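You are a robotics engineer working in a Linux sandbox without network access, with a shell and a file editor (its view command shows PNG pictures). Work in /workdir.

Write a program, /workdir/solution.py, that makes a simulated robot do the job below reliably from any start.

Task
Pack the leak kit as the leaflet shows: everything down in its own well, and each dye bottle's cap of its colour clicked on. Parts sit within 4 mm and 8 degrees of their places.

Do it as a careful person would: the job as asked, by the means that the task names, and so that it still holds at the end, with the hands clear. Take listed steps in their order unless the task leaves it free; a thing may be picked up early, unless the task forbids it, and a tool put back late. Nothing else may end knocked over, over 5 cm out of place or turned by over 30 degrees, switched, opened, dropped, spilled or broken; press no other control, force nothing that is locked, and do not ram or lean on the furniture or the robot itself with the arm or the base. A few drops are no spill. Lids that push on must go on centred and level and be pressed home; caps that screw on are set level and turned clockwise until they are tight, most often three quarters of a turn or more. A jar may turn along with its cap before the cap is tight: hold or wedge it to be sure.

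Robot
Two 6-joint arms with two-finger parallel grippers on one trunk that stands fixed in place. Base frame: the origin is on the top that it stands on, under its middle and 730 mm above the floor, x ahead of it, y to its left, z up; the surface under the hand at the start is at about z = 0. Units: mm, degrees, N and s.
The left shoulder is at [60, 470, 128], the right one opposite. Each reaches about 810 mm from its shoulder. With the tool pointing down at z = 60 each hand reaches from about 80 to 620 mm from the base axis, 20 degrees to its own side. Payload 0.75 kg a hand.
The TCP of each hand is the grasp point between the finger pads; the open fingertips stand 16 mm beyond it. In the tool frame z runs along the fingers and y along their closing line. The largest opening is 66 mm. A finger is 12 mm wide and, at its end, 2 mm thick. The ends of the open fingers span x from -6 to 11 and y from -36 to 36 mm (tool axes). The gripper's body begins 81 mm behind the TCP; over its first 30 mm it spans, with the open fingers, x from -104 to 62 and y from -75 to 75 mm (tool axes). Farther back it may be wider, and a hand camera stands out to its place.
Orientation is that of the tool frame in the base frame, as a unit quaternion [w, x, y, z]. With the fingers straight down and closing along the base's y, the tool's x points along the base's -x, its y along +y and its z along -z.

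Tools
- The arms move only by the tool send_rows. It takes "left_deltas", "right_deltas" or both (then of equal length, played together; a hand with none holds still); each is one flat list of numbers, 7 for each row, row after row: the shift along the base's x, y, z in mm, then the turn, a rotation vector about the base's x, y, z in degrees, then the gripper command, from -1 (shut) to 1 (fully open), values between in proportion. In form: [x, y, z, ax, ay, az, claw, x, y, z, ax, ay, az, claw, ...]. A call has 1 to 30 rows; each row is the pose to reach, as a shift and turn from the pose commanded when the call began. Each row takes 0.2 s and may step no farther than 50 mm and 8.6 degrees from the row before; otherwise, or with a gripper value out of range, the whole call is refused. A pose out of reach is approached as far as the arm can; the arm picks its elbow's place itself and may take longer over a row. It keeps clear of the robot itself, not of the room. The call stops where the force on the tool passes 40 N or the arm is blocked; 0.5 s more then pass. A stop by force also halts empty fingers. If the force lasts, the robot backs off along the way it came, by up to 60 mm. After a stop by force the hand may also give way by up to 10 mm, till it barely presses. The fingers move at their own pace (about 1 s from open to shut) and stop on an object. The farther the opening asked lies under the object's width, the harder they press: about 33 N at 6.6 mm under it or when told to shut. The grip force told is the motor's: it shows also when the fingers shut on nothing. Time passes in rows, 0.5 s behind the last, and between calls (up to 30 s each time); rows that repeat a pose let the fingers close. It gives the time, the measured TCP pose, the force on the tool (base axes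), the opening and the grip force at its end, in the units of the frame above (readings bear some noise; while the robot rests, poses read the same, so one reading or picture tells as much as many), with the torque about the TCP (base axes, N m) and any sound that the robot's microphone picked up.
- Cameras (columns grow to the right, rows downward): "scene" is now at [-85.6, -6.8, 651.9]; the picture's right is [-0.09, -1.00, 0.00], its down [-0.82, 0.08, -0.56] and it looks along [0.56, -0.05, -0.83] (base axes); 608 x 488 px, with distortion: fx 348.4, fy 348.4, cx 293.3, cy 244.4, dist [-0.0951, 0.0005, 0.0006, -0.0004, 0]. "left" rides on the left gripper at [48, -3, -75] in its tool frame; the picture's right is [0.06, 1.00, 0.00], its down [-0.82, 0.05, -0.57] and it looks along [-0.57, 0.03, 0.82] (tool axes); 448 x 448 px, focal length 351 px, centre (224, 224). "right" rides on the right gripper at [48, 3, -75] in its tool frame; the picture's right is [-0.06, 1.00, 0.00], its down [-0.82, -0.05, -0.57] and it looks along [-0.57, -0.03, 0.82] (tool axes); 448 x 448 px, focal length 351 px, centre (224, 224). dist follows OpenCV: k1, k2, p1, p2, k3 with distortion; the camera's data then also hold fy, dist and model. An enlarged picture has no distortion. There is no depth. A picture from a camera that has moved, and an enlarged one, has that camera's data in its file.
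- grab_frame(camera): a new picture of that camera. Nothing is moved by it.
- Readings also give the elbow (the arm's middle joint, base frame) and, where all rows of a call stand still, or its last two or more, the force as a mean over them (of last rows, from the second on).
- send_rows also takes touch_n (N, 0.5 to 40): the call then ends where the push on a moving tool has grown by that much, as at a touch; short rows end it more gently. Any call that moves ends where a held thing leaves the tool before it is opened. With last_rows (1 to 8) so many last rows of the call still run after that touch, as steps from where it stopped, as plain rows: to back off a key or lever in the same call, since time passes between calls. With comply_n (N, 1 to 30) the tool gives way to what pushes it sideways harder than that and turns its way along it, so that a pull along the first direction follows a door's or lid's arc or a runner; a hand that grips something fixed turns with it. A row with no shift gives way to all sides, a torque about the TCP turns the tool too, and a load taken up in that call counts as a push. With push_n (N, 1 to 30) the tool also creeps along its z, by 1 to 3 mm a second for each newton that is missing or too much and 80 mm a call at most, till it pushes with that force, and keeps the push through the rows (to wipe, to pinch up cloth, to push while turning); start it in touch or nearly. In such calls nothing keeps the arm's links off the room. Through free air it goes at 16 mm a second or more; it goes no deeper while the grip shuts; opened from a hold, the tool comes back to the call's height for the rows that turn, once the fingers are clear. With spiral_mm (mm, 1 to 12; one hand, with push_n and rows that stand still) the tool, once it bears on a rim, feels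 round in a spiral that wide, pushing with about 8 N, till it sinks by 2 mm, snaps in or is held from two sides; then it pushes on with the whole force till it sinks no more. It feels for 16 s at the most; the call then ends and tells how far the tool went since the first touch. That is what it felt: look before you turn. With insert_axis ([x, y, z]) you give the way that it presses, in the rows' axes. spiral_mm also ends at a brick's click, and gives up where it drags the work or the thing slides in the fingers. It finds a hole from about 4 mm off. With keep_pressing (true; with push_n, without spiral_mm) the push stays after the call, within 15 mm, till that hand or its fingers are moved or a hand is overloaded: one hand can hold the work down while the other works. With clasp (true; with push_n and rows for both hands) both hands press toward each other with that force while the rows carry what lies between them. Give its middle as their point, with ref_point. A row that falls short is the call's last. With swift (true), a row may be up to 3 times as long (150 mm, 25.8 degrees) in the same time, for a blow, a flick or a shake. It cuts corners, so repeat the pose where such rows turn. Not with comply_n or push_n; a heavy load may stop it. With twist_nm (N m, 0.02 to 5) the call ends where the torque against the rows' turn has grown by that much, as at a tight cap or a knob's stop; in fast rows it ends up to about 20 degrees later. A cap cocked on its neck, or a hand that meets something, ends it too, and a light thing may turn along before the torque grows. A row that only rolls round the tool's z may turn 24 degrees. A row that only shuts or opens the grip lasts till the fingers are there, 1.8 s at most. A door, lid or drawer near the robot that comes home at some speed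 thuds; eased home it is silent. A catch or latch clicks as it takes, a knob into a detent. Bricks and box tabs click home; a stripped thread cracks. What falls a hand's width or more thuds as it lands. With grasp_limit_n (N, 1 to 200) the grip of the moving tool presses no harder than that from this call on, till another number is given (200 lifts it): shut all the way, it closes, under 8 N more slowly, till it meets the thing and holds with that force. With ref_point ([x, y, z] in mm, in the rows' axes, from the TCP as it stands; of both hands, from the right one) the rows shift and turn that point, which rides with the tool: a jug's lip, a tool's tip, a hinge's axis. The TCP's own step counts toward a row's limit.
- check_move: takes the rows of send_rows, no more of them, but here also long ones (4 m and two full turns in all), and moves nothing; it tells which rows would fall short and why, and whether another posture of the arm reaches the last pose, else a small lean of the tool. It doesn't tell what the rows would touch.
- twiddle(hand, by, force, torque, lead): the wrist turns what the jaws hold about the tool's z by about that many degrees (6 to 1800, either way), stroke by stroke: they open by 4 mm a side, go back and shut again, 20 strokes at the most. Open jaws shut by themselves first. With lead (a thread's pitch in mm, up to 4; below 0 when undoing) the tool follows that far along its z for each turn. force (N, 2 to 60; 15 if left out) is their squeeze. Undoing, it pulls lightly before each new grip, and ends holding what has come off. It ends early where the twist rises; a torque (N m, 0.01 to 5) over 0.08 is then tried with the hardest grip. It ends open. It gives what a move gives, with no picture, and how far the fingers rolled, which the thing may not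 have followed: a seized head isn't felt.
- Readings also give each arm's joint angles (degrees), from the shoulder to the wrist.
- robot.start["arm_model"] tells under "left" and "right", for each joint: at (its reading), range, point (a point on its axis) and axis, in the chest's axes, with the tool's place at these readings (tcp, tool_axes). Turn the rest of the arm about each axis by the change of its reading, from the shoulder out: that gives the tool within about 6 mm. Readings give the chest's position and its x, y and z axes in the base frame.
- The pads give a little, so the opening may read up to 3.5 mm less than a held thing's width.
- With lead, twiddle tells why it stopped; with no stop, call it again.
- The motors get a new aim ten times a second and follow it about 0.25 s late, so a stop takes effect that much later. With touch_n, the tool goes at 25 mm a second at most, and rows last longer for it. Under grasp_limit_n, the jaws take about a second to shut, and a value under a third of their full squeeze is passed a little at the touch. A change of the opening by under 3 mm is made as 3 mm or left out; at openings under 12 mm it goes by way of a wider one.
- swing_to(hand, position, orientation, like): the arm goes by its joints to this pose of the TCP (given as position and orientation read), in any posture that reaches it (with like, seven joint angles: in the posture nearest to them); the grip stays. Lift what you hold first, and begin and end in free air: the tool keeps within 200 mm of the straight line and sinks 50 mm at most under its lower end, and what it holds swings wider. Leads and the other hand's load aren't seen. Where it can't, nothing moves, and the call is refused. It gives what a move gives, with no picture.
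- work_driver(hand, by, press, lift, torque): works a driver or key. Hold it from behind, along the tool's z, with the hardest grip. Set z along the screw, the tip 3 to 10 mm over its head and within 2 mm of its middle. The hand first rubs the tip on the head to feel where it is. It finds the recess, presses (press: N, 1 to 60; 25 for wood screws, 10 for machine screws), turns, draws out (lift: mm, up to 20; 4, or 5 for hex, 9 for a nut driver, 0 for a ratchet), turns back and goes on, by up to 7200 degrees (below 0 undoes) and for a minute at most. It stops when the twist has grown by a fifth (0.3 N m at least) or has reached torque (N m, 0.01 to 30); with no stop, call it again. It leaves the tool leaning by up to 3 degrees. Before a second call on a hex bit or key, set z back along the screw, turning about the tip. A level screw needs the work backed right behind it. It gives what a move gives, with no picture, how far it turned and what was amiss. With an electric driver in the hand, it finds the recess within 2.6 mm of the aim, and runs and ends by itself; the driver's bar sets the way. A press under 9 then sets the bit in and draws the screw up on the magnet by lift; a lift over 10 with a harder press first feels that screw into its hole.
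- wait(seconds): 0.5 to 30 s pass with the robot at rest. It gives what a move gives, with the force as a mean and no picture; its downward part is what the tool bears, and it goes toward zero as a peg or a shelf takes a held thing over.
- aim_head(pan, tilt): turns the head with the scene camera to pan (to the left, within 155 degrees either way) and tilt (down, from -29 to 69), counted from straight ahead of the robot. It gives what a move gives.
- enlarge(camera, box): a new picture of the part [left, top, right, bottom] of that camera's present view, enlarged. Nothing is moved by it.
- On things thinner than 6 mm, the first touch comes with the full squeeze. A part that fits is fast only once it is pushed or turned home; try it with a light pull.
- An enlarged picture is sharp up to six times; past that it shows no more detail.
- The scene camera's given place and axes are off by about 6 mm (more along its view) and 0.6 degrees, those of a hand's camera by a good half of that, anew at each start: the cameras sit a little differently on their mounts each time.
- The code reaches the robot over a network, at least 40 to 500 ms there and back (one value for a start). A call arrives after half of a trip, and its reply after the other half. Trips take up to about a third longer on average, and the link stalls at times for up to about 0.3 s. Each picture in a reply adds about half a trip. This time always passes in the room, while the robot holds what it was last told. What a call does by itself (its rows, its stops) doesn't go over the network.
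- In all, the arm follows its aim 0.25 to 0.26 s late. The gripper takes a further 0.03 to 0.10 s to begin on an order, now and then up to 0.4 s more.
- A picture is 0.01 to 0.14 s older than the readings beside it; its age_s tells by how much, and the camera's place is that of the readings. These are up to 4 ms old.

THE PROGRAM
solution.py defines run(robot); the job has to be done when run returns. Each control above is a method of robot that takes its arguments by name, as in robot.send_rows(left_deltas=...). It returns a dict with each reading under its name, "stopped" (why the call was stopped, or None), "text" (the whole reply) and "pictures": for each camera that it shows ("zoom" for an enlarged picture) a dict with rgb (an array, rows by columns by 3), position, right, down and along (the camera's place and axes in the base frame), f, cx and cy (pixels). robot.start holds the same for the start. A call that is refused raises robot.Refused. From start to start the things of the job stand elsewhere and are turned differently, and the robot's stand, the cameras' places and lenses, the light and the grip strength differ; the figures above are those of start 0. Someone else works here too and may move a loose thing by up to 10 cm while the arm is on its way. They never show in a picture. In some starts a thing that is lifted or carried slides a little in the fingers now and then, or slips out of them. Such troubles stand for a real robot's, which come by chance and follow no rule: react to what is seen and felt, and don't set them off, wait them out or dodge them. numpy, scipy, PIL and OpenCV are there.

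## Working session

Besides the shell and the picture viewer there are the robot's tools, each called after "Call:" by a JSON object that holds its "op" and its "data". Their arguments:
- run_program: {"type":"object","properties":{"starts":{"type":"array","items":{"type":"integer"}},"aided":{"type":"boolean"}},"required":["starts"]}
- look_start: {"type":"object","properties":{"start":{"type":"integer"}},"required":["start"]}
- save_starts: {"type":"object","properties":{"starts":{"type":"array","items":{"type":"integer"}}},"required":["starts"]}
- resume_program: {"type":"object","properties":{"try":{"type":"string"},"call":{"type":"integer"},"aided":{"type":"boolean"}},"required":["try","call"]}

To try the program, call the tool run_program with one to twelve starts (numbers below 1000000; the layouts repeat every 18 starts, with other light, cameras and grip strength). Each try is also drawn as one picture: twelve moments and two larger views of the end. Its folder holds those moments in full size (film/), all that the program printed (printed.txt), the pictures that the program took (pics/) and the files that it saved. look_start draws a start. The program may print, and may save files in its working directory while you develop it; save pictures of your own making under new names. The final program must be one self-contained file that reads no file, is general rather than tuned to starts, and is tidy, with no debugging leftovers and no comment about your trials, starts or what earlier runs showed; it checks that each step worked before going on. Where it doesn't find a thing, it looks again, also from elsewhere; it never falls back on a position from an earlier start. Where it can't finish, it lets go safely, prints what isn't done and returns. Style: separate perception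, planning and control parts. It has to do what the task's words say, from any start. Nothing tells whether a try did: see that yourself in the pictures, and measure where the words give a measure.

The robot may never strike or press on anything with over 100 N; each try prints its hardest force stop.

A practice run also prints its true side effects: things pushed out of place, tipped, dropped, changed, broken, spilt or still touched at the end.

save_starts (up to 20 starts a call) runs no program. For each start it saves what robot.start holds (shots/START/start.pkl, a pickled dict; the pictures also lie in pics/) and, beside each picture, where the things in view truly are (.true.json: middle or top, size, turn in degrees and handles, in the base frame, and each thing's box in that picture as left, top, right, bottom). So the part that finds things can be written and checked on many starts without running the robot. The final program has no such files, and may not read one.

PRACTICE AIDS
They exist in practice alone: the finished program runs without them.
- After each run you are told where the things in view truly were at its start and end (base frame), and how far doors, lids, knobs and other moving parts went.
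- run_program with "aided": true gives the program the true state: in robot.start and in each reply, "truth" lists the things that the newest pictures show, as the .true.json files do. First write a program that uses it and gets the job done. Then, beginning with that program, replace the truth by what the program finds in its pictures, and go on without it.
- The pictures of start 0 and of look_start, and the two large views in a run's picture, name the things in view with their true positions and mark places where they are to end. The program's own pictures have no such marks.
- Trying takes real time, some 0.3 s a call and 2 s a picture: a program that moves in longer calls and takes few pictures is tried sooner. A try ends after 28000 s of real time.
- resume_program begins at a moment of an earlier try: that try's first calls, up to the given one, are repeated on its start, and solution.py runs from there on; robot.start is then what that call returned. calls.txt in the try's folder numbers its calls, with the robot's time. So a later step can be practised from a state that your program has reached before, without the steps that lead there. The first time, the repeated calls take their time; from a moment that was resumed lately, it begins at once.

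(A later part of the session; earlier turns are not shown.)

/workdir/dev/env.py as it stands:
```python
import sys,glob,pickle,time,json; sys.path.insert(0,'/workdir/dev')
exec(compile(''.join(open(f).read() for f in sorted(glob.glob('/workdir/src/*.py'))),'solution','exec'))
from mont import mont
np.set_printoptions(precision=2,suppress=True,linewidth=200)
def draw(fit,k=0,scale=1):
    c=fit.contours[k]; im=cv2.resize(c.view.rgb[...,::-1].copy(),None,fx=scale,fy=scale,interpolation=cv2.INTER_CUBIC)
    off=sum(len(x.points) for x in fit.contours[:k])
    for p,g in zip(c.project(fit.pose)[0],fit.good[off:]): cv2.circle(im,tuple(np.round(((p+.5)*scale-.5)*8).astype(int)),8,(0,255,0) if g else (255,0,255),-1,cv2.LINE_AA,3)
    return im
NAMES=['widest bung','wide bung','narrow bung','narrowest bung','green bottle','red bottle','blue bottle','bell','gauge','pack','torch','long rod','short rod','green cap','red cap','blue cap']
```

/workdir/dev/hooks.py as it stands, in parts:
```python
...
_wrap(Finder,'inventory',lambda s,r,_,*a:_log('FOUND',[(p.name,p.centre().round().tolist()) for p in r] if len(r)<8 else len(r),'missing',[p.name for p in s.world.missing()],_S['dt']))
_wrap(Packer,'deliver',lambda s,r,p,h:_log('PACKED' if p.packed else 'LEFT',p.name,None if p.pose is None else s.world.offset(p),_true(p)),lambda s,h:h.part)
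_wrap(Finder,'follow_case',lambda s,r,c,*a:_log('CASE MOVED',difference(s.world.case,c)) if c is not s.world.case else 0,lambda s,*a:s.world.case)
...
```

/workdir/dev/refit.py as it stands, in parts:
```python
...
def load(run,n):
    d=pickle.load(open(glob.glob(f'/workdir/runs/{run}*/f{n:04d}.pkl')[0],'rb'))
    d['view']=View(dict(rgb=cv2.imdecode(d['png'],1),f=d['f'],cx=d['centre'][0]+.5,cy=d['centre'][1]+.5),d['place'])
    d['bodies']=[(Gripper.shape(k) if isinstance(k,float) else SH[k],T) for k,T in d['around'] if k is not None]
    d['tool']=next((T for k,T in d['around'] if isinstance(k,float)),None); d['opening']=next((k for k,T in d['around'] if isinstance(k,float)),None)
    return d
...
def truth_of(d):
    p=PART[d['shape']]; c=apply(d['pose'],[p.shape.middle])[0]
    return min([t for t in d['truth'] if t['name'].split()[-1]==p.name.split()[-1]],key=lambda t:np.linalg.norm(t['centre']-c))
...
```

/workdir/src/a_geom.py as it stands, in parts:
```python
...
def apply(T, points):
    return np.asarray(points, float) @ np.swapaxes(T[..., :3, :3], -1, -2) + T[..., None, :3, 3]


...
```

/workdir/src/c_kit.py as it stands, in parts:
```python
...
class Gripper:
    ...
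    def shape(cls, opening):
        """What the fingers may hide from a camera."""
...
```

```bash
cd /workdir && grep -vE '^\s*[0-9]+ #[0-9]+ +(fit|case|held|line|lower|sink|grip|press) ' runs/020_start10/log.txt | cut -c1-200 | tail -90
```

```text
 210 #146 SET narrow bung [395.  152.2  12. ] cost 9.63 tilt 10 lift 0.0 q [ 46.9  23.2  92.  -10.2  58.   53.8]
 225 #159 LEFT narrow bung [ 29.  215.5 -11.8  -0.1  -0.1 -89.3] TRUE [ 4.8 -2.8 -0.1] tilt 0 yaw 0.0
 225 #162 TAKE narrow bung left [396.2 152.8  37.1] tilt 20 w 17.00 q [38.3 38.9 66.7 10.2 89.9 40.1]
 243 #176   taken True TRUE [ 4.9 -2.6 -0.2] tilt 2 yaw 0.0
 243 #176 SET narrow bung final cost 0.28 tilt 19 lift 0.0 q [ 56.8  47.7  48.    9.2  68.3 146.8]
 265 #193 PACKED narrow bung [-0.1  0.9  1.2 -1.2 -2.4 -0.3] TRUE [ 6.  -2.1 -0.1] tilt 3 yaw 90.0
 271 #197 TAKE narrowest bung right [ 451.1 -341.1   36.9] tilt 10 w 17.00 q [  21.9   15.   105.4  -11.1   53.8 -148.1]
 287 #208   taken True TRUE [ 6.8 -2.  -1. ] tilt 3 yaw 171.0
 287 #208 SET narrowest bung final cost 0.39 tilt 9 lift 0.0 q [ 54.1  39.   63.    0.9  72.9 140.1]
 319 #229 PACKED narrowest bung [ 0.7 -1.4  1.1  2.2  0.2  0.3] TRUE [ 6.  -1.9 -1. ] tilt 3 yaw -90.0
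 325 #233 TAKE pack left [603.2 283.5  29.8] tilt 10 w 28.00 q [20.  44.1 57.8 -2.9 67.4 14.4]
 345 #248   taken True TRUE [  6.5  -2.7 -12.7] tilt 0 yaw 82.0
 345 #248 SET pack final cost 4.79 tilt 4 lift 6.0 q [49.9 48.  47.1 -5.7 83.6 52.7]
 350 #250 SET pack final cost 4.76 tilt 12 lift 6.0 q [  52.3   37.7   66.8  -10.7   66.  -121.8]
 370 #262 BLOCKED pack TRUE [  4.3  -0.8 -16.9] tilt 8 yaw -91.0
 378 #272 SET pack final cost 3.54 tilt 7 lift 6.0 q [  51.1   42.6   57.2   -7.7   75.4 -125.4]
 394 #287 PACKED pack [ 0.7 -0.7  1.1  0.3  1.2 -0.8] TRUE [ 5.  -2.4 -1.4] tilt 0 yaw -91.0
 402 #292 TAKE gauge right [ 458.8 -462.1   24.7] tilt 10 w 51.20 q [   5.8   14.8  109.4  -12.1   50.5 -143.1]
 417 #303   taken True TRUE [ 7.4 -1.3 -2.1] tilt 2 yaw -14.0
 417 #303 SET gauge [ 526.3 -419.9   12. ] cost 12.36 tilt 10 lift 0.0 q [  4.8  26.9  90.6   2.7  57.8 133.7]
 446 #322 LEFT gauge [  95.8 -385.4  -13.1   -0.6   -0.1  -29.8] TRUE [ 7.1 -1.  -1.3] tilt 0 yaw 60.0
 446 #325 TAKE gauge right [ 528.  -420.3   26.4] tilt 9 w 51.20 q [  4.   28.1  87.2   4.3  62.2 116.8]
 458 #336   taken True TRUE [ 7.1 -0.9 -2.3] tilt 2 yaw 61.0
 458 #336 SET gauge final cost 3.36 tilt 10 lift 6.0 q [ 47.4  46.5  50.5   2.   78.5 132.8]
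 488 #360 PACKED gauge [ 0.5 -0.1  1.8 -0.2  0.  -0.2] TRUE [ 5.2 -1.9 -1.2] tilt 0 yaw 90.0
 488 #363 TAKE bell right [ 619.3 -459.6   37.9] tilt 28 w 15.90 q [   8.8   33.4   78.5  -27.5   50.1 -131.7]
 508 #375   taken True TRUE [ 6.7 -1.7  0.2] tilt 1 yaw -24.0
 508 #375 SET bell final cost 0.79 tilt 30 lift -0.0 q [ 53.5  38.9  66.   18.1  55.2 130.6]
 543 #399 PACKED bell [ 1.1  0.2  0.3 -0.4 -0.   0. ] TRUE [ 5.6 -2.5 -0.4] tilt 0 yaw 96.0
 543 #402 TAKE long rod right [599.8 -54.3  25.4] tilt 33 w 14.10 q [ 32.8  63.9  28.2  16.5  63.8 110. ]
 563 #417   taken True TRUE [ 4.3 -4.9 -1.8] tilt 4 yaw 90.0
 563 #417 SET long rod final cost 7.07 tilt 29 lift 9.0 q [ 41.5  50.9  47.2  19.8  66.9 122.1]
 581 #432 PACKED long rod [-1.3  0.4 -0.9 -0.6  0.   0. ] TRUE [ 5.  -2.5  0.7] tilt 53 yaw 90.0
 586 #436 TAKE short rod left [599.9 102.   25.5] tilt 33 w 14.10 q [ 28.6  51.4  52.1  23.3  51.8 105.8]
 599 #446   taken True TRUE [ 4.7 -2.6 -0.6] tilt 3 yaw 90.0
 599 #446 SET short rod final cost 6.27 tilt 30 lift 9.0 q [ 39.6  56.9  35.2  21.9  69.6 127.5]
 621 #467 PACKED short rod [ 0.7  0.5 -1.   0.4 -0.  -0.1] TRUE [ 6.1 -1.5  0.7] tilt 26 yaw 90.0
 628 #471 TAKE torch right [ 601.2 -208.5   31.3] tilt 15 w 23.90 q [ 28.6  49.9  48.6 -11.   70.4 116.6]
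 644 #484   taken True TRUE [ 5.6 -1.3 -1.3] tilt 2 yaw 90.0
 644 #484 SET torch [ 599.9 -210.3   32. ] cost 0.00 tilt 15 lift 0.0 q [ 28.5  50.6  48.4 -11.8  70.5 117.6]
 677 #515 LEFT torch [106.4 -55.6  -8.9   0.6  -0.    0.2] TRUE [ 5.5 -0.5 -1.2] tilt 23 yaw 90.0
 677 #518 TAKE torch right [ 598.5 -208.5   32.2] tilt 14 w 23.90 q [ 28.8  50.   48.2 -11.   71.5 117.4]
 693 #532   taken True TRUE [ 5.8 -0.9 -0.8] tilt 15 yaw 90.0
 693 #532 SET torch [ 460.4 -309.9   24. ] cost 16.95 tilt 0 lift 0.0 q [22.8 26.1 92.9 -4.6 63.7 -9.9]
 712 #546 LEFT torch [ -29.3 -160.3  -16.6   -0.8    0.   120.2] TRUE [ 5.2 -1.8 -0.6] tilt 21 yaw -150.0
 712 #549 TAKE torch right [ 462.8 -313.2   24.6] tilt 0 w 23.90 q [ 22.3  25.7  92.2  -4.5  64.4 -10.8]
 727 #562   taken True TRUE [ 6.2 -2.4 -1.8] tilt 21 yaw -150.0
 727 #562 SET torch final cost 5.84 tilt 1 lift 9.0 q [ 37.1  44.6  54.1  -5.4  84.  124.6]
 751 #581 PACKED torch [-1.5  0.6  1.7 -0.1  0.  -0.1] TRUE [ 5.4 -2.7 -1.9] tilt 11 yaw 90.0
 756 #585 TAKE blue bottle left [327.5 201.9  48. ] tilt 29 w 28.20 q [34.  25.5 93.5 19.7 81.9 44.9]
 774 #599   taken True TRUE [ 5.2 -1.9 -1.5] tilt 2 yaw 170.0
 774 #599 SET blue bottle final cost 1.52 tilt 30 lift 0.0 q [  59.2   54.    40.3  -10.4   56.3 -160.2]
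 814 #626 BLOCKED blue bottle TRUE [ 6.1 -2.1 -1.2] tilt 2 yaw -75.0
 854 #658 BLOCKED blue bottle TRUE [ 6.1 -2.  -2. ] tilt 5 yaw -78.0
 856 #660 SET blue bottle [328.9 130.3  12. ] cost 11.05 tilt 21 lift 0.0 q [ 43.2  16.4 105.7  22.   49.6 106.7]
 885 #680 LEFT blue bottle [-102.8  221.5   -6.6   -0.    -0.1   -0. ] TRUE [ 5.6 -2.7 -1.3] tilt 0 yaw -138.0
 885 #683 TAKE blue bottle left [329.4 128.7  49.3] tilt 30 w 28.20 q [ 39.6  16.1 108.7  35.4  48.3  93.7]
 898 #693   taken True TRUE [ 5.5 -2.5 -2.2] tilt 2 yaw -138.0
 898 #693 SET blue bottle final cost 1.43 tilt 30 lift 0.0 q [  59.    54.6   38.6   -9.9   57.4 -160.7]
 930 #714 PACKED blue bottle [ 0.4 -1.2  1.1  0.5  0.2  0. ] TRUE [ 5.4 -2.  -1. ] tilt 0 yaw -79.0
 939 #719 TAKE red bottle right [ 279.2 -320.5   36. ] tilt 0 w 28.20 q [ 34.4  -2.4 131.1  -5.1  53.7  16.7]
 951 #729   taken True TRUE [ 5.8 -3.  -3.8] tilt 3 yaw -119.0
 951 #729 SET red bottle final cost 0.23 tilt 0 lift -0.0 q [ 41.6  34.3  71.3  -4.5  76.9 128.8]
 968 #741 BLOCKED red bottle TRUE [ 5.9 -2.3 -2.5] tilt 1 yaw 135.0
 992 #762 BLOCKED red bottle TRUE [ 6.1 -1.7 -2.4] tilt 3 yaw 135.0
1003 #772 BLOCKED red bottle TRUE [  5.5  -1.8 -11.6] tilt 0 yaw 134.0
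1017 #786 BLOCKED red bottle TRUE [ 5.9 -2.  -3.3] tilt 2 yaw 134.0
1019 #788 SET red bottle final cost 0.39 tilt 8 lift 0.0 q [38.3 35.  70.7  3.7 77.6 78.4]
1031 #797 BLOCKED red bottle TRUE [ 5.5 -2.4 -2.4] tilt 1 yaw 179.0
1044 #810 BLOCKED red bottle TRUE [ 6.4 -2.1 -3. ] tilt 2 yaw 180.0
1057 #822 BLOCKED red bottle TRUE [ 6.6 -1.8 -2.7] tilt 1 yaw -180.0
1081 #843 BLOCKED red bottle TRUE [ 6.7 -1.9 -2.9] tilt 1 yaw -179.0
1098 #859 BLOCKED red bottle TRUE [ 6.5 -2.2 -2.8] tilt 1 yaw -178.0
1118 #876 BLOCKED red bottle TRUE [ 6.3 -1.8 -2.9] tilt 2 yaw -178.0
1120 #877 SETBACK it does not go in
Traceback (most recent call last):
  File "solution.py", line 2117, in run
    try: (_main if '_main' in globals() else _run)(_Robot(robot))
         ~~~~~~~~~~~~~~~~~~~~~~~~~~~~~~~~~~~~~~~~~^^^^^^^^^^^^^^^
  File "solution.py", line 2023, in run
    packer.pack(part)
    ~~~~~~~~~~~^^^^^^
  File "solution.py", line 2010, in pack
    self.deliver(self.holder(), aside=True)
    ~~~~~~~~~~~~^^^^^^^^^^^^^^^^^^^^^^^^^^^
  File "solution.py", line 2062, in new
    t=time.process_time(); pre=before(s,*a,**k) if before else None
                               ~~~~~~^^^^^^^^^^
TypeError: <lambda>() got an unexpected keyword argument 'aside'
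1120 #877 END real 1571 cpu 41
```

```bash
cd /workdir && awk '$1>=939 && $1<=1020' runs/020_start10/log.txt | cut -c1-150; cat dev/show.py dev/refit.py
```

```text
 939 #719 TAKE red bottle right [ 279.2 -320.5   36. ] tilt 0 w 28.20 q [ 34.4  -2.4 131.1  -5.1  53.7  16.7]
 943 #722    fit red bottle d257 q0.95/204 [-1.4  0.9  2.7  0.1  0.1 -0. ]
 945 #724    fit red bottle d258 q0.96/198 [-0.2 -0.1  0.7  0.1 -0.1  0. ]
 946 #725    line [ 0.4  0.8  0.2 -0.2  0.3] -> [ 0.4  0.8  0.2 -0.2  0.3] h10 0
 947 #726    lower [-0.5  0.3 -0.7 -0.  -0.  -0.1] 1
 949 #727    grip 0.00 -> 26.90 13.90
 951 #729    held d259 q1.00/161 [-0.  -0.   0.2  0.1 -0.1  0. ] w 26.90 
 951 #729   taken True TRUE [ 5.8 -3.  -3.8] tilt 3 yaw -119.0
 951 #729 SET red bottle final cost 0.23 tilt 0 lift -0.0 q [ 41.6  34.3  71.3  -4.5  76.9 128.8]
 957 #731    case d260 q0.48/294 [-0.5 -0.1  0.3 -0.1  0.   0. ]
 957 #731    case d261 q0.46/323 [-0.5 -0.1  0.2 -0.3  0.1  0. ]
 957 #731    held d262 q0.97/162 [-0.   0.   0.1 -0.1  0.1 -0. ] w 26.90 
 962 #734    line [ 0.5 -0.9 -0.1 -0.2  0. ] -> [-0.   0.3  0.2 -0.1 -0. ] h13 3
 962 #735    case d263 q0.87/149 [-0.1 -0.   0.2 -0.1  0.   0. ]
 962 #735    held d264 q0.99/162 [-0. -0.  0. -0.  0.  0.] w 26.90 
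 962 #735    line [-0.2  0.3  0.1 -0.1 -0. ] -> [-0.2  0.3  0.1 -0.1 -0. ] h13 0
 965 #737    lower [-1.2 -0.3 -1.6 -0.4  0.7 -0. ] 2
 966 #738    sink [ 0.2  0.9  3.3 -0.2  0.4 -0. ]
 967 #739    press 3 [-0.3 -0.1 -1.5  0.   0.2 -0.1]
 968 #740    press 4 [-0.4  0.3 -2.4  0.1  0.2 -0.1]
 968 #741    held d265 q0.97/136 [ 0.   0.   0.2  0.   0.4 -0. ] w 26.90 
 968 #741 BLOCKED red bottle TRUE [ 5.9 -2.3 -2.5] tilt 1 yaw 135.0
 970 #743    case d266 q0.69/211 [-0.1  0.1 -0.3 -0.1  0.  -0. ]
 970 #743    held d267 q0.99/161 [-0.  -0.  -0.3  0.  -1.1  0. ] w 26.90 
 980 #750    line [ 0.5 -0.8  0.1 -0.3  0. ] -> [-0.6 -0.7  0.3 -0.4 -0. ] h15 7
 980 #751    case d268 q0.73/190 [-0.1 -0.2  0.2 -0.1  0.   0. ]
 980 #751    held d269 q0.98/161 [-0.   0.   0.1 -0.   0.  -0. ] w 26.90 
 981 #752    line [-0.8 -0.9  0.2 -0.3 -0. ] -> [ 0.5 -0.   0.4 -0.5  0. ] h14 1
 981 #753    case d270 q0.85/142 [ 0.2  0.2 -0.2  0.   0.  -0. ]
 981 #753    held d271 q0.96/161 [-0.  0.  0.  0.  0. -0.] w 26.90 
 981 #753    line [ 0.8  0.1  0.4 -0.5 -0. ] -> [ 0.8  0.1  0.4 -0.5 -0. ] h14 0
 986 #756    lower [-1.4 -1.2  0.6 -0.4  0.7 -0.1] 3
 987 #757    sink [ 0.2  0.4  0.1 -0.3  0.6  0. ]
 988 #758    sink [ 0.1  0.9  0.5 -0.5  0.8  0.1]
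 989 #759    sink [ 0.3  1.2  3.9 -0.6  0.9  0.1]
 991 #760    press 3 [-0.3  0.1 -0.5  0.1  0.2 -0. ]
 992 #761    press 4 [-0.1  0.  -0.1  0.1  0.1 -0.1]
 992 #762    held d272 q0.98/128 [ 0.   0.  -0.1  0.3 -1.5  0. ] w 26.90 
 992 #762 BLOCKED red bottle TRUE [ 6.1 -1.7 -2.4] tilt 3 yaw 135.0
 994 #764    case d273 q0.73/227 [-0.3 -0.1 -0.1 -0.   0.   0. ]
 994 #764    held d274 q0.97/148 [-0.2 -0.   0.1  0.3 -3.1  0. ] w 26.90 
 999 #768    line [-0.1  0.8  3.5 -0.5 -0. ] -> [-0.3 -0.4  1.  -0.6  0.4] h11 4
 999 #769    case d275 q0.78/213 [ 0.2  0.1  0.2 -0.   0.  -0. ]
 999 #769    held d276 q0.97/148 [-0.  -0.  -0.   0.  -0.1  0. ] w 26.90 
 999 #769    line [-0.  -0.2  1.  -0.7 -0. ] -> [-0.  -0.2  1.  -0.7 -0. ] h11 0
1003 #772    lower [ 1.6  0.7  5.5 -0.5  0.2 -0.1] 3
1003 #772 BLOCKED red bottle TRUE [  5.5  -1.8 -11.6] tilt 0 yaw 134.0
1004 #774    case d277 q0.88/180 [ 0.2 -0.  -0.3  0.   0.   0. ]
1004 #774    held d278 q0.99/148 [ 0.  -0.  -0.1 -0.   0.2 -0. ] w 26.90 
1009 #778    line [-2.5 -2.1  0.8 -0.7 -0. ] -> [-0.1  0.   1.  -0.9 -0. ] h10 4
1009 #779    case d279 q0.86/190 [-0.4 -0.   0.1 -0.1  0.   0. ]
1009 #779    held d280 q0.97/148 [ 0.1  0.  -0.2 -0.1 -0.  -0. ] w 26.90 
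1009 #779    line [-0.6 -0.   1.  -0.8 -0. ] -> [-0.6 -0.   1.  -0.8 -0. ] h11 0
1011 #780    lower [ 0.6  0.4  1.1 -1.   0.9 -0. ] 1
1012 #781    sink [ 0.4 -0.1  1.4 -1.3  1.2 -0. ]
1013 #782    sink [ 1.1  0.7  1.3 -1.3  1.2 -0.1]
1014 #783    sink [ 0.6  0.3  3.4 -1.5  1.5 -0. ]
1016 #784    press 3 [ 0.6  0.5 -0.   0.1 -0.1 -0. ]
1017 #785    press 4 [ 0.   0.2  0.1  0.1 -0.  -0. ]
1017 #786    held d281 q1.00/120 [ 0.1 -0.  -0.  -0.1  0.5 -0. ] w 26.90 
1017 #786 BLOCKED red bottle TRUE [ 5.9 -2.  -3.3] tilt 2 yaw 134.0
1019 #788    case d282 q0.74/251 [ 0.3 -0.  -0.1  0.   0.  -0. ]
1019 #788    held d283 q0.98/139 [-0.2 -0.   0.1  0.5 -3.5  0.1] w 26.90 
1019 #788 SET red bottle final cost 0.39 tilt 8 lift 0.0 q [38.3 35.  70.7  3.7 77.6 78.4]
import sys; sys.path.insert(0,'/workdir/dev'); from mont import mont; import glob
d=glob.glob('/workdir/runs/%s*'%sys.argv[1])[0]; N=sys.argv[2:]
mont([d+'/d%04d.jpg'%int(n) for n in N],'/workdir/tmp/m.png',min(4,len(N)),400 if len(N)>2 else 448)
from env import *
W=World(); SH={p.name:p.shape for p in W.parts}; SH['case']=W.case_shape; SH['leaflet']=W.leaflet_shape; SH.update(enumerate(W.fixtures)); PART={p.name:p for p in W.parts}
def load(run,n):
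    d=pickle.load(open(glob.glob(f'/workdir/runs/{run}*/f{n:04d}.pkl')[0],'rb'))
    d['view']=View(dict(rgb=cv2.imdecode(d['png'],1),f=d['f'],cx=d['centre'][0]+.5,cy=d['centre'][1]+.5),d['place'])
    d['bodies']=[(Gripper.shape(k) if isinstance(k,float) else SH[k],T) for k,T in d['around'] if k is not None]
    d['tool']=next((T for k,T in d['around'] if isinstance(k,float)),None); d['opening']=next((k for k,T in d['around'] if isinstance(k,float)),None)
    return d
def every(run): return sorted(int(f[-8:-4]) for f in glob.glob(f'/workdir/runs/{run}*/f*.pkl'))
def crop(view,im,centre,mm,size=400,scale=1):
    c=view.project(centre)*scale; h=mm*view.f/np.linalg.norm(centre-view.eye)*scale; s=size/2/h
    return cv2.warpAffine(im,np.array([[s,0,size/2-s*c[0]],[0,s,size/2-s*c[1]]]),(size,size),flags=cv2.INTER_CUBIC)
def tile(ims,cols=4):
    ims=list(ims)+[ims[0]*0]*(-len(ims)%cols); cv2.imwrite('/workdir/tmp/m.png',np.vstack([np.hstack(ims[k:k+cols]) for k in range(0,len(ims),cols)]))
def truth_of(d):
    p=PART[d['shape']]; c=apply(d['pose'],[p.shape.middle])[0]
    return min([t for t in d['truth'] if t['name'].split()[-1]==p.name.split()[-1]],key=lambda t:np.linalg.norm(t['centre']-c))
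def index(*runs):
    out=[]
    for r in runs:
        for n in every(r):
            d=pickle.load(open(glob.glob(f'/workdir/runs/{r}*/f{n:04d}.pkl')[0],'rb'))
            out.append((r,n,d['shape'],d['tag'],any(isinstance(k,float) for k,T in d['around']),d['args'][2]))
    return out
```

```bash
cd /workdir && sed -i 's/lambda s,r,p,h:_log(.PACKED./lambda s,r,p,h,**k:_log("PACKED"/; s/lambda s,h:h.part)/lambda s,h,**k:h.part)/' dev/hooks.py && grep -n "Packer,'deliver'" dev/hooks.py && python3 dev/show.py 020_start10 258 259 263 264 265 272 281 283 && cat > dev/v.py <<'E'
from refit import *
for n in (257,258,259,264,265,272,281):
    d=load('020_start10',n); t=truth_of(d); print(n,t['name'],t['centre'],t['size'],apply(d['pose'],[PART[d['shape']].shape.middle])[0], d['case'][:3,3])
print([ (t['name'],t['centre']) for t in d['truth']])
E
cd dev && timeout 100 python3 v.py
```

```text
81:_wrap(Packer,'deliver',lambda s,r,p,h,**k:_log("PACKED" if p.packed else 'LEFT',p.name,None if p.pose is None else s.world.offset(p),_true(p)),lambda s,h,**k:h.part)
257 dye bottle [284.0, -322.0, 36.0] [28.0, 28.0, 72.0] [ 277.79 -319.58   38.7 ] [428.68 -67.83  42.  ]
258 dye bottle [284.0, -322.0, 36.0] [28.0, 28.0, 72.0] [ 277.58 -319.67   39.36] [428.68 -67.83  42.  ]
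259 dye bottle [287.0, -320.0, 52.0] [28.0, 28.0, 72.0] [ 281.18 -316.96   55.75] [428.68 -67.83  42.  ]
264 dye bottle [439.0, -144.0, 87.0] [28.0, 28.0, 72.0] [ 433.3  -142.26   89.56] [428.68 -67.83  42.  ]
265 dye bottle [438.0, -144.0, 64.0] [28.0, 28.0, 72.0] [ 432.11 -141.72   66.49] [428.68 -67.83  42.  ]
272 dye bottle [439.0, -143.0, 57.0] [28.0, 28.0, 72.0] [ 432.86 -141.27   59.4 ] [428.68 -67.83  42.  ]
281 dye bottle [439.0, -144.0, 56.0] [28.0, 28.0, 72.0] [ 433.15 -142.04   59.3 ] [428.68 -67.83  42.  ]
[('widest drain bung', [371.0, -187.0, 49.0]), ('wide drain bung', [374.0, -121.0, 49.0]), ('narrow drain bung', [373.0, -63.0, 50.0]), ('narrowest drain bung', [374.0, -18.0, 49.0]), ('dye bottle', [345.0, 319.0, 48.0]), ('dye bottle', [439.0, -144.0, 56.0]), ('dye bottle', [438.0, -96.0, 56.0]), ('sniffer bell', [374.0, 46.0, 52.0]), ('pressure gauge', [439.0, -25.0, 40.0]), ('smoke pellet pack', [439.0, 53.0, 42.0]), ('purple torch', [496.0, -155.0, 41.0]), ('long listening rod', [484.0, 0.0, 41.0]), ('short listening rod', [516.0, 1.0, 41.0]), ('bottle cap', [656.0, -134.0, 22.0]), ('bottle cap', [509.0, 260.0, 22.0]), ('bottle cap', [543.0, -258.0, 22.0])]
```

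View /workdir/tmp/m.png

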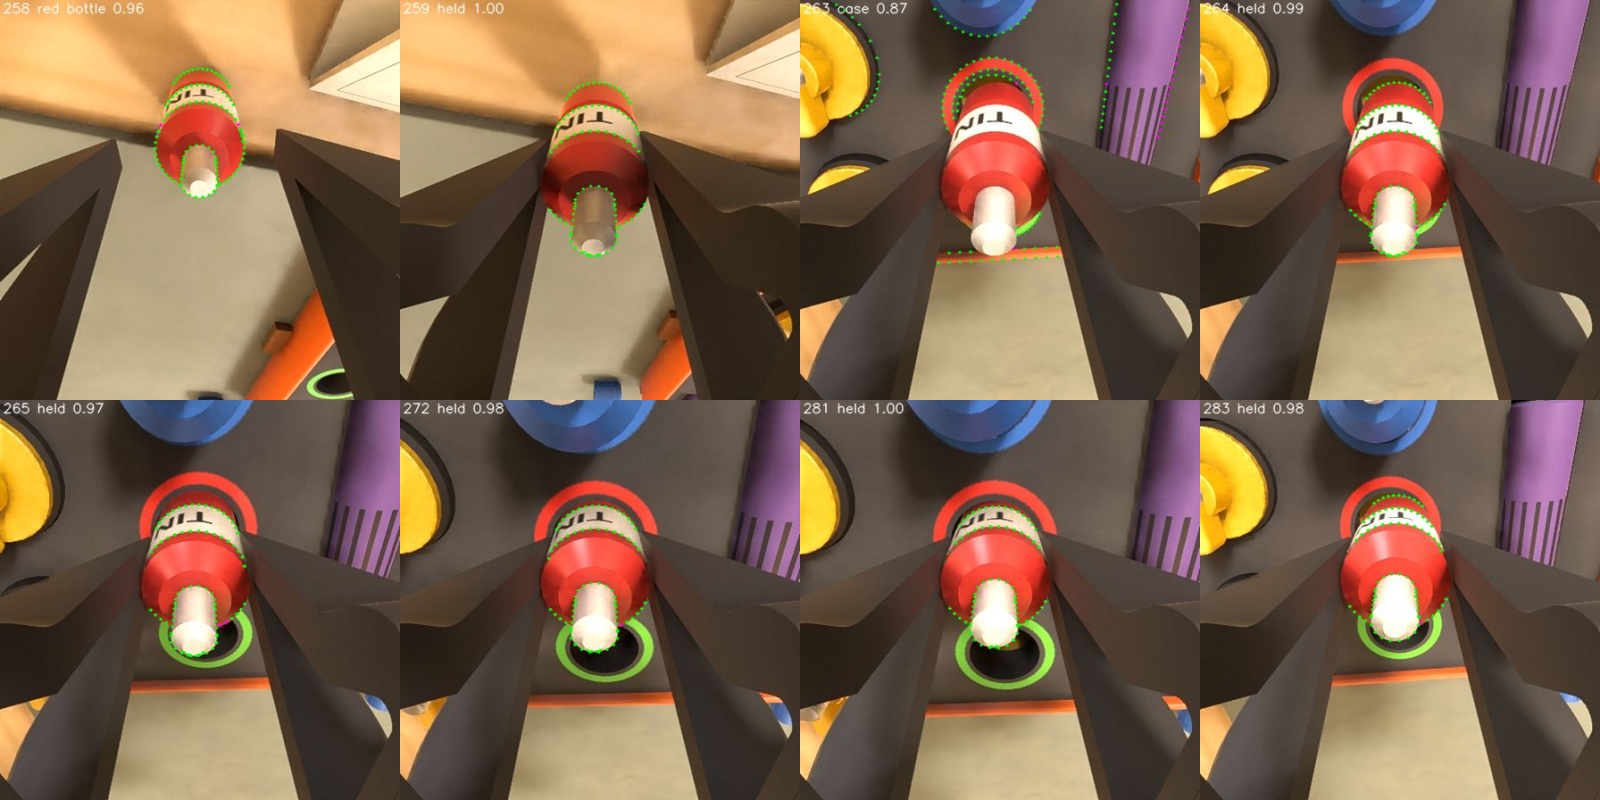

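```bash
cd /workdir && cat dev/ba.py dev/shapefit.py | head -90; cat src/d_vision.py
```

```text
from scipy.spatial import cKDTree
def refine(make,P,free,obs,rounds=4,reach=(3,2,1.3,1.3),verbose=True,sig=3.):
    """obs: list of dict(views,pose,around,spread). P: dict of params; free: names to refine"""
    P=dict(P)
    for it in range(rounds):
        S=make(P); pert=[make({**P,k:P[k]+1e-3}) for k in free]
        H=np.eye(len(free))/sig**2; g=np.zeros(len(free)); Q=[]; E=[]
        rch=reach[min(it,len(reach)-1)]
        for o in obs:
            f=Fit(o['views'],S,o['pose'],o['around'],o['spread'],reach=max(rch,o.pop('reach',0)))
            o['fit']=f
            if f.quality<.3: Q.append(f.quality); continue
            Q.append(f.quality)
            A=[];B=[];e=[];w=[]
            for c in f.contours:
                found,trust=c.search(f.pose,rch)
                err,sc=c.errors(f.pose,found); J=c.slopes(f.pose,f.centre())
                eye=(c.view.eye-f.pose[:3,3])@f.pose[:3,:3]
                p0=S.edges(eye)[0]; idx=cKDTree(p0).query(c.points)[1]
                cols=[]
                for s2 in pert:
                    p1=s2.edges(eye)[0]
                    d=(p1[idx]-p0[idx])/1e-3 if len(p1)==len(p0) else np.zeros((len(idx),3))
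                    cols.append(((d@f.pose[:3,:3].T)*J[:,:3]).sum(1))
                width=np.maximum(.3*rch,.6/sc)
                A.append(J);B.append(np.array(cols).T);e.append(err);w.append(trust/(1+(err/width)**2)**2/width**2)
            A,B,e,w=(np.concatenate(x) for x in(A,B,e,w))
            U=np.linalg.inv((A.T*w)@A+np.diag(np.asarray(o['spread'],float)**-2.)); W=(A.T*w)@B
            H+=(B.T*w)@B-W.T@U@W; g+=(B.T*w)@e-W.T@U@((A.T*w)@e); E.append(np.median(np.abs(e)))
        st=np.linalg.solve(H,g); sd=np.sqrt(np.diag(np.linalg.inv(H)))
        for k,s in zip(free,st): P[k]+=float(np.clip(s,-3,3))
        if verbose: print('round',it,'q %.3f min %.2f'%(np.mean(Q),np.min(Q)),'med err %.3f'%np.mean(E),'max step %.2f'%np.abs(st).max(),flush=True)
    if verbose: print(' '.join('%s=%.2f%s'%(k,P[k],'?' if s>.3 else '') for k,s in zip(free,sd)))
    return P
from shapes import *
ALONG_X=pose(turn=rot([0,90,0]))
def bung(P):
    R=P['R']; r=R-P['in']
    return Shape(lathe([(r,0,0),(r,P['z1'],'yellow'),(R-P['ch'],P['z1'],0),(R,P['z1']+P['cz'],'rubber'),(R,P['z2']-P['cz'],'rubber'),(R-P['ch'],P['z2'],'rubber'),
      (r,P['z2'],0),(r,P['z3'],'yellow'),(P['hr'],P['z3'],0),(P['hr'],P['z4'],'yellow'),(P['br'],P['z4'],0),(P['br'],P['top'],'steel')])+
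      [block((-P['wl'],P['wl']),(-P['wt'],P['wt']),(P['w0'],P['w1']),'yellow')])
def bottle(P,c='green'):
    return Shape(lathe([(P['r0'],0,0),(P['R'],P['z0'],c),(P['R'],P['l0'],c),(P['R'],P['l1'],'white'),(P['R'],P['z2'],c),(P['r3'],P['z3'],c),(P['nr'],P['z3'],0),(P['nr'],P['z4'],'white'),(P['tr'],P['top'],'white')]))
def bell(P):
    return Shape(lathe([(P['r0'],0,0),(P['R'],P['z1'],'grey'),(P['R2'],P['z2'],'grey'),(P['r3'],P['z3'],'grey'),(P['nr'],P['z3'],0),(P['nr'],P['top'],'brass')]))
def gauge(P):
    return Shape(lathe([(P['r0'],0,0),(P['r0'],P['z0'],'steel'),(P['R'],P['z0'],0),(P['R'],20,'steel')])+[Cup(P['R2'],20,P['h'],'steel',P['fr'],P['fz'],'white')]+[block((20,P['s1']),(-P['sw'],P['sw']),(P['sz']-P['sw'],P['sz']+P['sw']),'brass'),
       Cone(P['tr'],P['s1'],P['tr'],P['s2'],'brass',pose([0,0,P['sz']])@ALONG_X)])
def pack(P): return Shape([block((-P['a'],P['a']),(-P['b'],P['b']),(0,P['h']),'white')])
def torch(P): return Shape(lathe([(P['R']-P['c'],-P['L'],0),(P['R'],-P['L']+P['c'],'purple'),(P['R'],P['L']-P['c'],'purple'),(P['R']-P['c'],P['L'],'purple')],ALONG_X))
def rod(P): return Shape(lathe([(P['R'],-P['L'],0),(P['R'],-P['b1'],'steel'),(P['R'],-P['b0'],'brass'),(P['R'],P['b0'],'steel'),(P['R'],P['b1'],'brass'),(P['R'],P['L'],'steel')],ALONG_X))
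def cap(P,c='red'): return Shape(lathe([(P['R'],2,0),(P['R'],P['z1'],c),(P['r2'],P['top'],c)])+[Cup(P['R'],-2,0,c,P['br'],-1.5,'rubber',pose(turn=rot([180,0,0])))])
def colour(x):
    m=x['pic']['rgb'][200:250,200:250].reshape(-1,3).astype(float); m=m[np.ptp(m,axis=1)>50].mean(0); return ['red','green','blue'][int(np.argmax(m))]
def run(name,make,P,fixed,place,show,only=None):
    obs=[]
    for key,xs in groups(name).items():
        if only and not only(xs): continue
        vs=[View(x['pic'],x['cam']) for x in xs]; t=xs[0]['thing']; best=None
        for T in place(t):
            f=Fit(vs,make(P),T,[(GROUND,np.eye(4))],[3,3,3,2,2,10],reach=4)
            if best is None or f.quality>best.quality: best=f
        for v in vs: obs.append(dict(views=[v],pose=best.pose,around=[(GROUND,np.eye(4))],spread=[1.,1,1,1,1,3]))
    P=refine(make,P,[k for k in P if k not in fixed],obs,verbose=True,sig=2)
    show+= [draw(o['fit']) for o in obs[:3]]
    return P
stand=lambda t:[pose(np.array(t['centre'])-[0,0,t['size'][2]/2],rot([0,0,t['yaw']]))]
if __name__=='__main__':
  show=[]
  if sys.argv[1]=='bung':
    for n,R,wl in(('widest drain bung',26,19),('wide drain bung',21,19),('narrow drain bung',17,19),('narrowest drain bung',13.5,15.5)):
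        print(n); run(n,bung,dict(R=R,ch=2,cz=2,z1=3,z2=23,z3=27,hr=8.5,z4=39,br=4.8,top=50,wl=wl,wt=3.6,w0=33,w1=47,**{'in':1.5}),['R','top'],stand,show)
  else:
    run('dye bottle',bottle,dict(r0=12.5,z0=1.5,R=14,l0=26,l1=46,z2=51,r3=8,z3=57,nr=4.8,z4=69,tr=2.5,top=72),['top'],stand,show,lambda xs:colour(xs[1])=='green')
    run('sniffer bell',bell,dict(r0=19,R=23,z1=8,R2=23,z2=20,r3=9,z3=34,nr=7.7,top=52),['top','R'],stand,show)
    run('pressure gauge',gauge,dict(r0=23,z0=3,R=25,R2=25.5,h=25,fr=23,fz=21,s1=39,sw=7,sz=11,tr=6.5,s2=51),['h'],lambda t:[stand(t)[0]@pose(turn=rot([0,0,a]))@pose([-13,0,0]) for a in(0,180)],show)
    run('smoke pellet pack',pack,dict(a=14,b=21,h=36),['h'],stand,show)
    mid=lambda t:[pose(t['centre'],rot([0,0,t['yaw']]))]
    run('purple torch',torch,dict(R=12,L=52,c=1.5),['L'],mid,show)
    run('long listening rod',rod,dict(R=7,L=66,b0=41.5,b1=53.5),['L'],mid,show)
    run('short listening rod',rod,dict(R=7,L=44,b0=25.7,b1=37.7),['L'],mid,show)
    run('bottle cap',cap,dict(R=9.5,z1=22,r2=7.5,top=24,br=5),['top'],lambda t:[pose(t['centre'],rot([0,0,t['yaw']+a]))@ALONG_X@pose([0,0,-12]) for a in(0,90,180,270)],show,lambda xs:colour(xs[1])=='red')
  mont(show,'tmp/a.png',6,300)


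# ======================================================================================
# Perception: pictures, and fitting shapes to their edges
# ======================================================================================

def tones(rgb):
    """Colours as (red against green, yellow against blue, brightness), all blind to the light's strength."""
    log = np.log(np.asarray(rgb, np.float32) + 20)
    return log @ np.array([[.9, .45, .2], [-.9, .45, .2], [0, -.9, .2]], np.float32)


PAINT_TONES = tones(list(PAINTS.values()))
PALE, SHINY = (np.isin(list(PAINTS), names) for names in (['white', 'card', 'carton', 'unknown'], ['steel', 'grey', 'zinc']))


class View:
    """A picture without distortion, and the pose of its camera (x right, y down, z along the view)."""

    def __init__(self, picture, place=None):
        self.rgb, self.f = picture['rgb'], picture['f']
        self.centre = np.array([picture['cx'], picture['cy']]) - .5
        self.size = np.array(self.rgb.shape[1::-1])
        if place is None:
            axes = np.array([picture[k] for k in ('right', 'down', 'along')]).T
            place = pose(picture['position'], Rotation.from_matrix(axes).as_matrix())
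        self.place = place
        self.smooth = cv2.GaussianBlur(self.rgb.astype(np.float32), (0, 0), .7)
        self.tones = np.dstack([tones(self.smooth), np.clip((self.smooth[..., 1] - 215) / 25, 0, 1)])  # the last is glare

    @property
    def eye(self):
        return self.place[:3, 3]

    def project(self, points):
        local = (np.asarray(points, float) - self.eye) @ self.place[:3, :3]
        return local[..., :2] / np.maximum(local[..., 2:], 1e-3) * self.f + self.centre

    def rays(self, pixels):
        flat = (np.asarray(pixels, float) - self.centre) / self.f
        return unit(np.concatenate([flat, np.ones_like(flat[..., :1])], -1)) @ self.place[:3, :3].T

    def off_centre(self, points):
        return np.abs(self.project(points) / self.size - .5).max(-1)

    def shows(self, pixels, margin=3):
        return ((pixels > margin) & (pixels < self.size - 1 - margin)).all(-1)


def sample(image, pixels):
    pixels = pixels.astype(np.float32)
    return cv2.remap(image, pixels[..., 0], pixels[..., 1], cv2.INTER_LINEAR, borderMode=cv2.BORDER_REPLICATE)


class Contour:
    """The edges of a shape that should show in a view, each with the change of tone expected across it."""

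    def __init__(self, view, shape, T, around, most=700):
        self.view = view
        points, ways = shape.edges((view.eye - T[:3, 3]) @ T[:3, :3])
        keep = np.flatnonzero(view.shows(view.project(apply(T, points))))
        keep = keep[::len(keep) // (2 * most) + 1]
        self.points, self.ways = points[keep], ways[keep]
        pixels, normals, scale = self.project(T)
        step = normals * np.maximum(.45 * scale, 1.1)[:, None]
        depth, paint, which = (a.reshape(2, -1) for a in cast(
            [(shape, T)] + around, view.eye, view.rays(np.vstack([pixels - step, pixels + step]))))
        beyond = depth - np.linalg.norm(apply(T, self.points) - view.eye, axis=1)
        slack = 4 + 5 * np.maximum(.45, 1.1 / scale)
        seen = ((np.abs(beyond) < slack) & (which == 0)).any(0) & ((beyond > -slack) | (which == 0)).all(0)
        change = PAINT_TONES[paint[1]] - PAINT_TONES[paint[0]]
        seen &= (paint != PAINT['finger']).all(0)
        faint = (paint == PAINT['yellow']).all(0) & (np.ptp(np.minimum(beyond, 99), axis=0) > 6)
        alike = (np.linalg.norm(change[:, :2], axis=1) < .35) & (paint[0] != paint[1])
        fickle = faint | alike & (SHINY[paint].any(0) | PALE[paint].any(0) & (np.abs(change[:, 2]) < .33))
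        seen &= fickle | (np.linalg.norm(change, axis=1) > .12)
        self.points, self.ways, self.change = self.points[seen], self.ways[seen], change[seen]
        self.fickle, self.faint = fickle[seen], faint[seen]

    def project(self, T):
        """Where the edge points fall, the edges' normals there, and pixels per mm."""
        world = apply(T, self.points)
        pixels = self.view.project(world)
        along = unit(self.view.project(world + .1 * self.ways @ T[:3, :3].T) - pixels)
        return pixels, along[:, ::-1] * (1, -1), self.view.f / np.linalg.norm(world - self.view.eye, axis=1)

    def strength(self, pixels, normals, offsets):
        """How well the picture's change of tone matches the expected one, at these offsets across each edge."""
        line = pixels[:, None] + normals[:, None] * offsets[:, None]
        along, across = 1.2 * normals[:, None, ::-1] * (1, -1), 1.2 * normals[:, None]
        sides = [sum(sample(self.view.tones, line + k * along + side * across) for k in (-1, 1)) / 2 for side in (1, -1)]
        change, glare = (sides[0] - sides[1])[..., :3], np.maximum(*sides)[..., 3]
        expected = np.linalg.norm(self.change, axis=1)[:, None]
        match, size = np.maximum((change * self.change[:, None]).sum(-1) / (expected + 1e-6), 0), np.linalg.norm(change, axis=-1)
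        foreseen = match ** 3 / (size ** 2 + 1e-6) / (.15 + .3 * expected)
        return np.where(self.fickle[:, None], size / .2, np.maximum(foreseen, glare * np.minimum(size / .2, .5)))

    def excused(self, T):
        """Which edges may well not show: the faint ones, and those with glare on both sides."""
        pixels, normals, _ = self.project(T)
        glare = sample(self.view.tones, pixels[:, None] + normals[:, None] * np.array([[-3], [3]]))[..., 3]
        return self.faint | (glare.min(1) > .7)

    def search(self, T, reach):
        """The picture's edge next to each expected one: where it lies, and how far it can be trusted."""
        pixels, normals, scale = self.project(T)
        span = float(np.clip(reach * np.median(scale), 2.5, 70))
        offsets = np.linspace(-span, span, 2 * int(min(span, 30) + 1) + 1)
        strength = self.strength(pixels, normals, offsets)
        peak = (strength[:, 1:-1] >= strength[:, :-2]) & (strength[:, 1:-1] >= strength[:, 2:])
        liking = np.sqrt(strength[:, 1:-1]) * peak * np.exp(-(offsets[1:-1] / span) ** 2 * .7)
        best, rows = liking.argmax(1) + 1, np.arange(len(pixels))
        found = pixels + normals * offsets[best][:, None]
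        close = np.linspace(-2.5, 2.5, 11)
        for _ in range(2):
            colours = sample(self.view.smooth, found[:, None] + normals[:, None] * close[:, None])
            rise = np.maximum((np.diff(colours, axis=1) * (colours[:, -2] - colours[:, 1])[:, None]).sum(-1), 0) ** 2
            found = found + normals * (rise @ (close[1:] - .25) / (rise.sum(1) + 1e-6))[:, None]
        return found, np.clip((strength[rows, best] - .08) / .3, 0, 1) * peak.any(1) * self.view.shows(found)

    def slopes(self, T, pivot):
        """By how many mm each edge moves across itself with a shift (mm) and a turn (degrees) about pivot."""
        _, normals, scale = self.project(T)
        world = apply(T, self.points)
        local = (world - self.view.eye) @ self.view.place[:3, :3]
        slope = np.c_[normals, -(normals * local[:, :2]).sum(1) / local[:, 2]] * self.view.f / local[:, 2:]
        slope = slope @ self.view.place[:3, :3].T / scale[:, None]
        return np.c_[slope, np.radians(np.cross(world - pivot, slope))]

    def errors(self, T, found):
        """Distances (mm) to the found edges, and pixels per mm."""
        pixels, normals, scale = self.project(T)
        return ((found - pixels) * normals).sum(1) / scale, scale

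    def ballot(self, T, pivot, reach):
        """A function that tells, for many small moves, how many edges then fall within some slack of the picture's."""
        pixels, normals, scale = self.project(T)
        half = int(np.clip(1.5 * reach * np.median(scale) / 1.3, 5, 70))
        table = np.minimum(self.strength(pixels, normals, 1.3 * np.arange(-half, half + 1)) / .5, 1).astype(np.float32)
        table, rows = np.pad(table, ((0, 0), (1, 1))), np.arange(len(table))
        slopes = (self.slopes(T, pivot) * scale[:, None] / 1.3).T.astype(np.float32)

        def count(moves, slack):
            span = 2 * int(slack * np.median(scale) / 1.3) + 1
            soft = cv2.blur(cv2.dilate(table, np.ones((1, span), np.uint8)), (span + 2, 1))
            return soft[rows, np.clip(moves.astype(np.float32) @ slopes + half + 1.5, 0, 2 * half + 2).astype(np.int32)].sum(1)
        return count


class Fit:
    """A shape's pose, fitted to the edges in some views.

    spread is the doubt about the guess: three shifts (mm) and three turns (degrees) in the axes of the views' frame,
    or their covariance. quality is the share of the expected edges that the pictures bear out.
    """

    SCATTER = np.random.default_rng(0).normal(size=(900, 6)) * (np.arange(900) > 0)[:, None]

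    def __init__(self, views, shape, guess, around, spread, reach=4., pivot=None, most=700):
        self.views, self.shape, self.around, self.pivot = views, shape, around, shape.middle if pivot is None else pivot
        self.pose, self.quality, self.count, self.expected = guess, 0., 0, 0
        covariance = np.diag(np.square(spread, dtype=float)) if np.ndim(spread) == 1 else spread
        self.information = np.linalg.inv(covariance)
        if reach > 2 and self.trace(160):
            self.vote(covariance, reach)
        self.refine(guess, self.information, [r for r in (4.5, 3) if r < reach / 2.5] + [2, 1.3, .8, .6], most)

    def centre(self):
        return apply(self.pose, [self.pivot])[0]

    def move(self, step):
        self.pose = shifted(turned(self.pose, rot(step[3:]), self.centre()), step[:3])

    def trace(self, most):
        self.contours = [c for c in (Contour(v, self.shape, self.pose, self.around, most) for v in self.views) if len(c.points)]
        return sum(len(c.points) for c in self.contours) >= 12

    def vote(self, covariance, reach):
        """Tries many moves, ever closer round the best ones, and takes the one that the most edges agree with."""
        ballots = [c.ballot(self.pose, self.centre(), reach) for c in self.contours]
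        slopes = np.vstack([c.slopes(self.pose, self.centre()) for c in self.contours])
        scatter = self.SCATTER @ np.linalg.cholesky(covariance).T
        scatter *= min(1, .6 * reach / (scatter @ slopes.T).std())
        moves = scatter
        for shrink in (.45, .2, .08):
            votes = sum(count(moves, shrink * reach / 3) for count in ballots) / len(slopes)
            votes -= .012 * ((moves @ self.information) * moves).sum(1)
            best = moves[np.argsort(-votes)[:10]]
            moves = np.resize(best, scatter.shape) + shrink * scatter
        self.move(best[0])

    def refine(self, guess, prior, reaches, most):
        """Least squares on the nearest edges, looking ever less far for them."""
        for k, reach in enumerate(reaches):
            if k % 2 == 0 and not self.trace(most):
                return
            found, trust = zip(*[c.search(self.pose, reach) for c in self.contours])
            trust = np.concatenate(trust)
            slope = np.vstack([c.slopes(self.pose, self.centre()) for c in self.contours])
            for _ in range(3):
                error, scale = np.hstack([c.errors(self.pose, at) for c, at in zip(self.contours, found)])
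                width = np.maximum(.3 * reach, .6 / scale)
                weight = trust / (1 + (error / width) ** 2) ** 2 / (3 * width) ** 2
                self.information = prior + (slope.T * weight) @ slope
                strayed = np.r_[self.centre() - apply(guess, [self.pivot])[0], rotvec(self.pose @ inverse(guess))]
                self.move(np.linalg.solve(self.information, (slope.T * weight) @ error - prior @ strayed))
        self.good = (trust > .25) & (np.abs(error) < np.maximum(.45, 1.2 / scale))
        self.count = int(self.good.sum())
        self.expected = int((self.good | ~np.concatenate([c.excused(self.pose) for c in self.contours])).sum())
        self.quality = self.count / max(self.expected, 12)

    @property
    def merit(self):
        return 2 * self.count - self.expected
```

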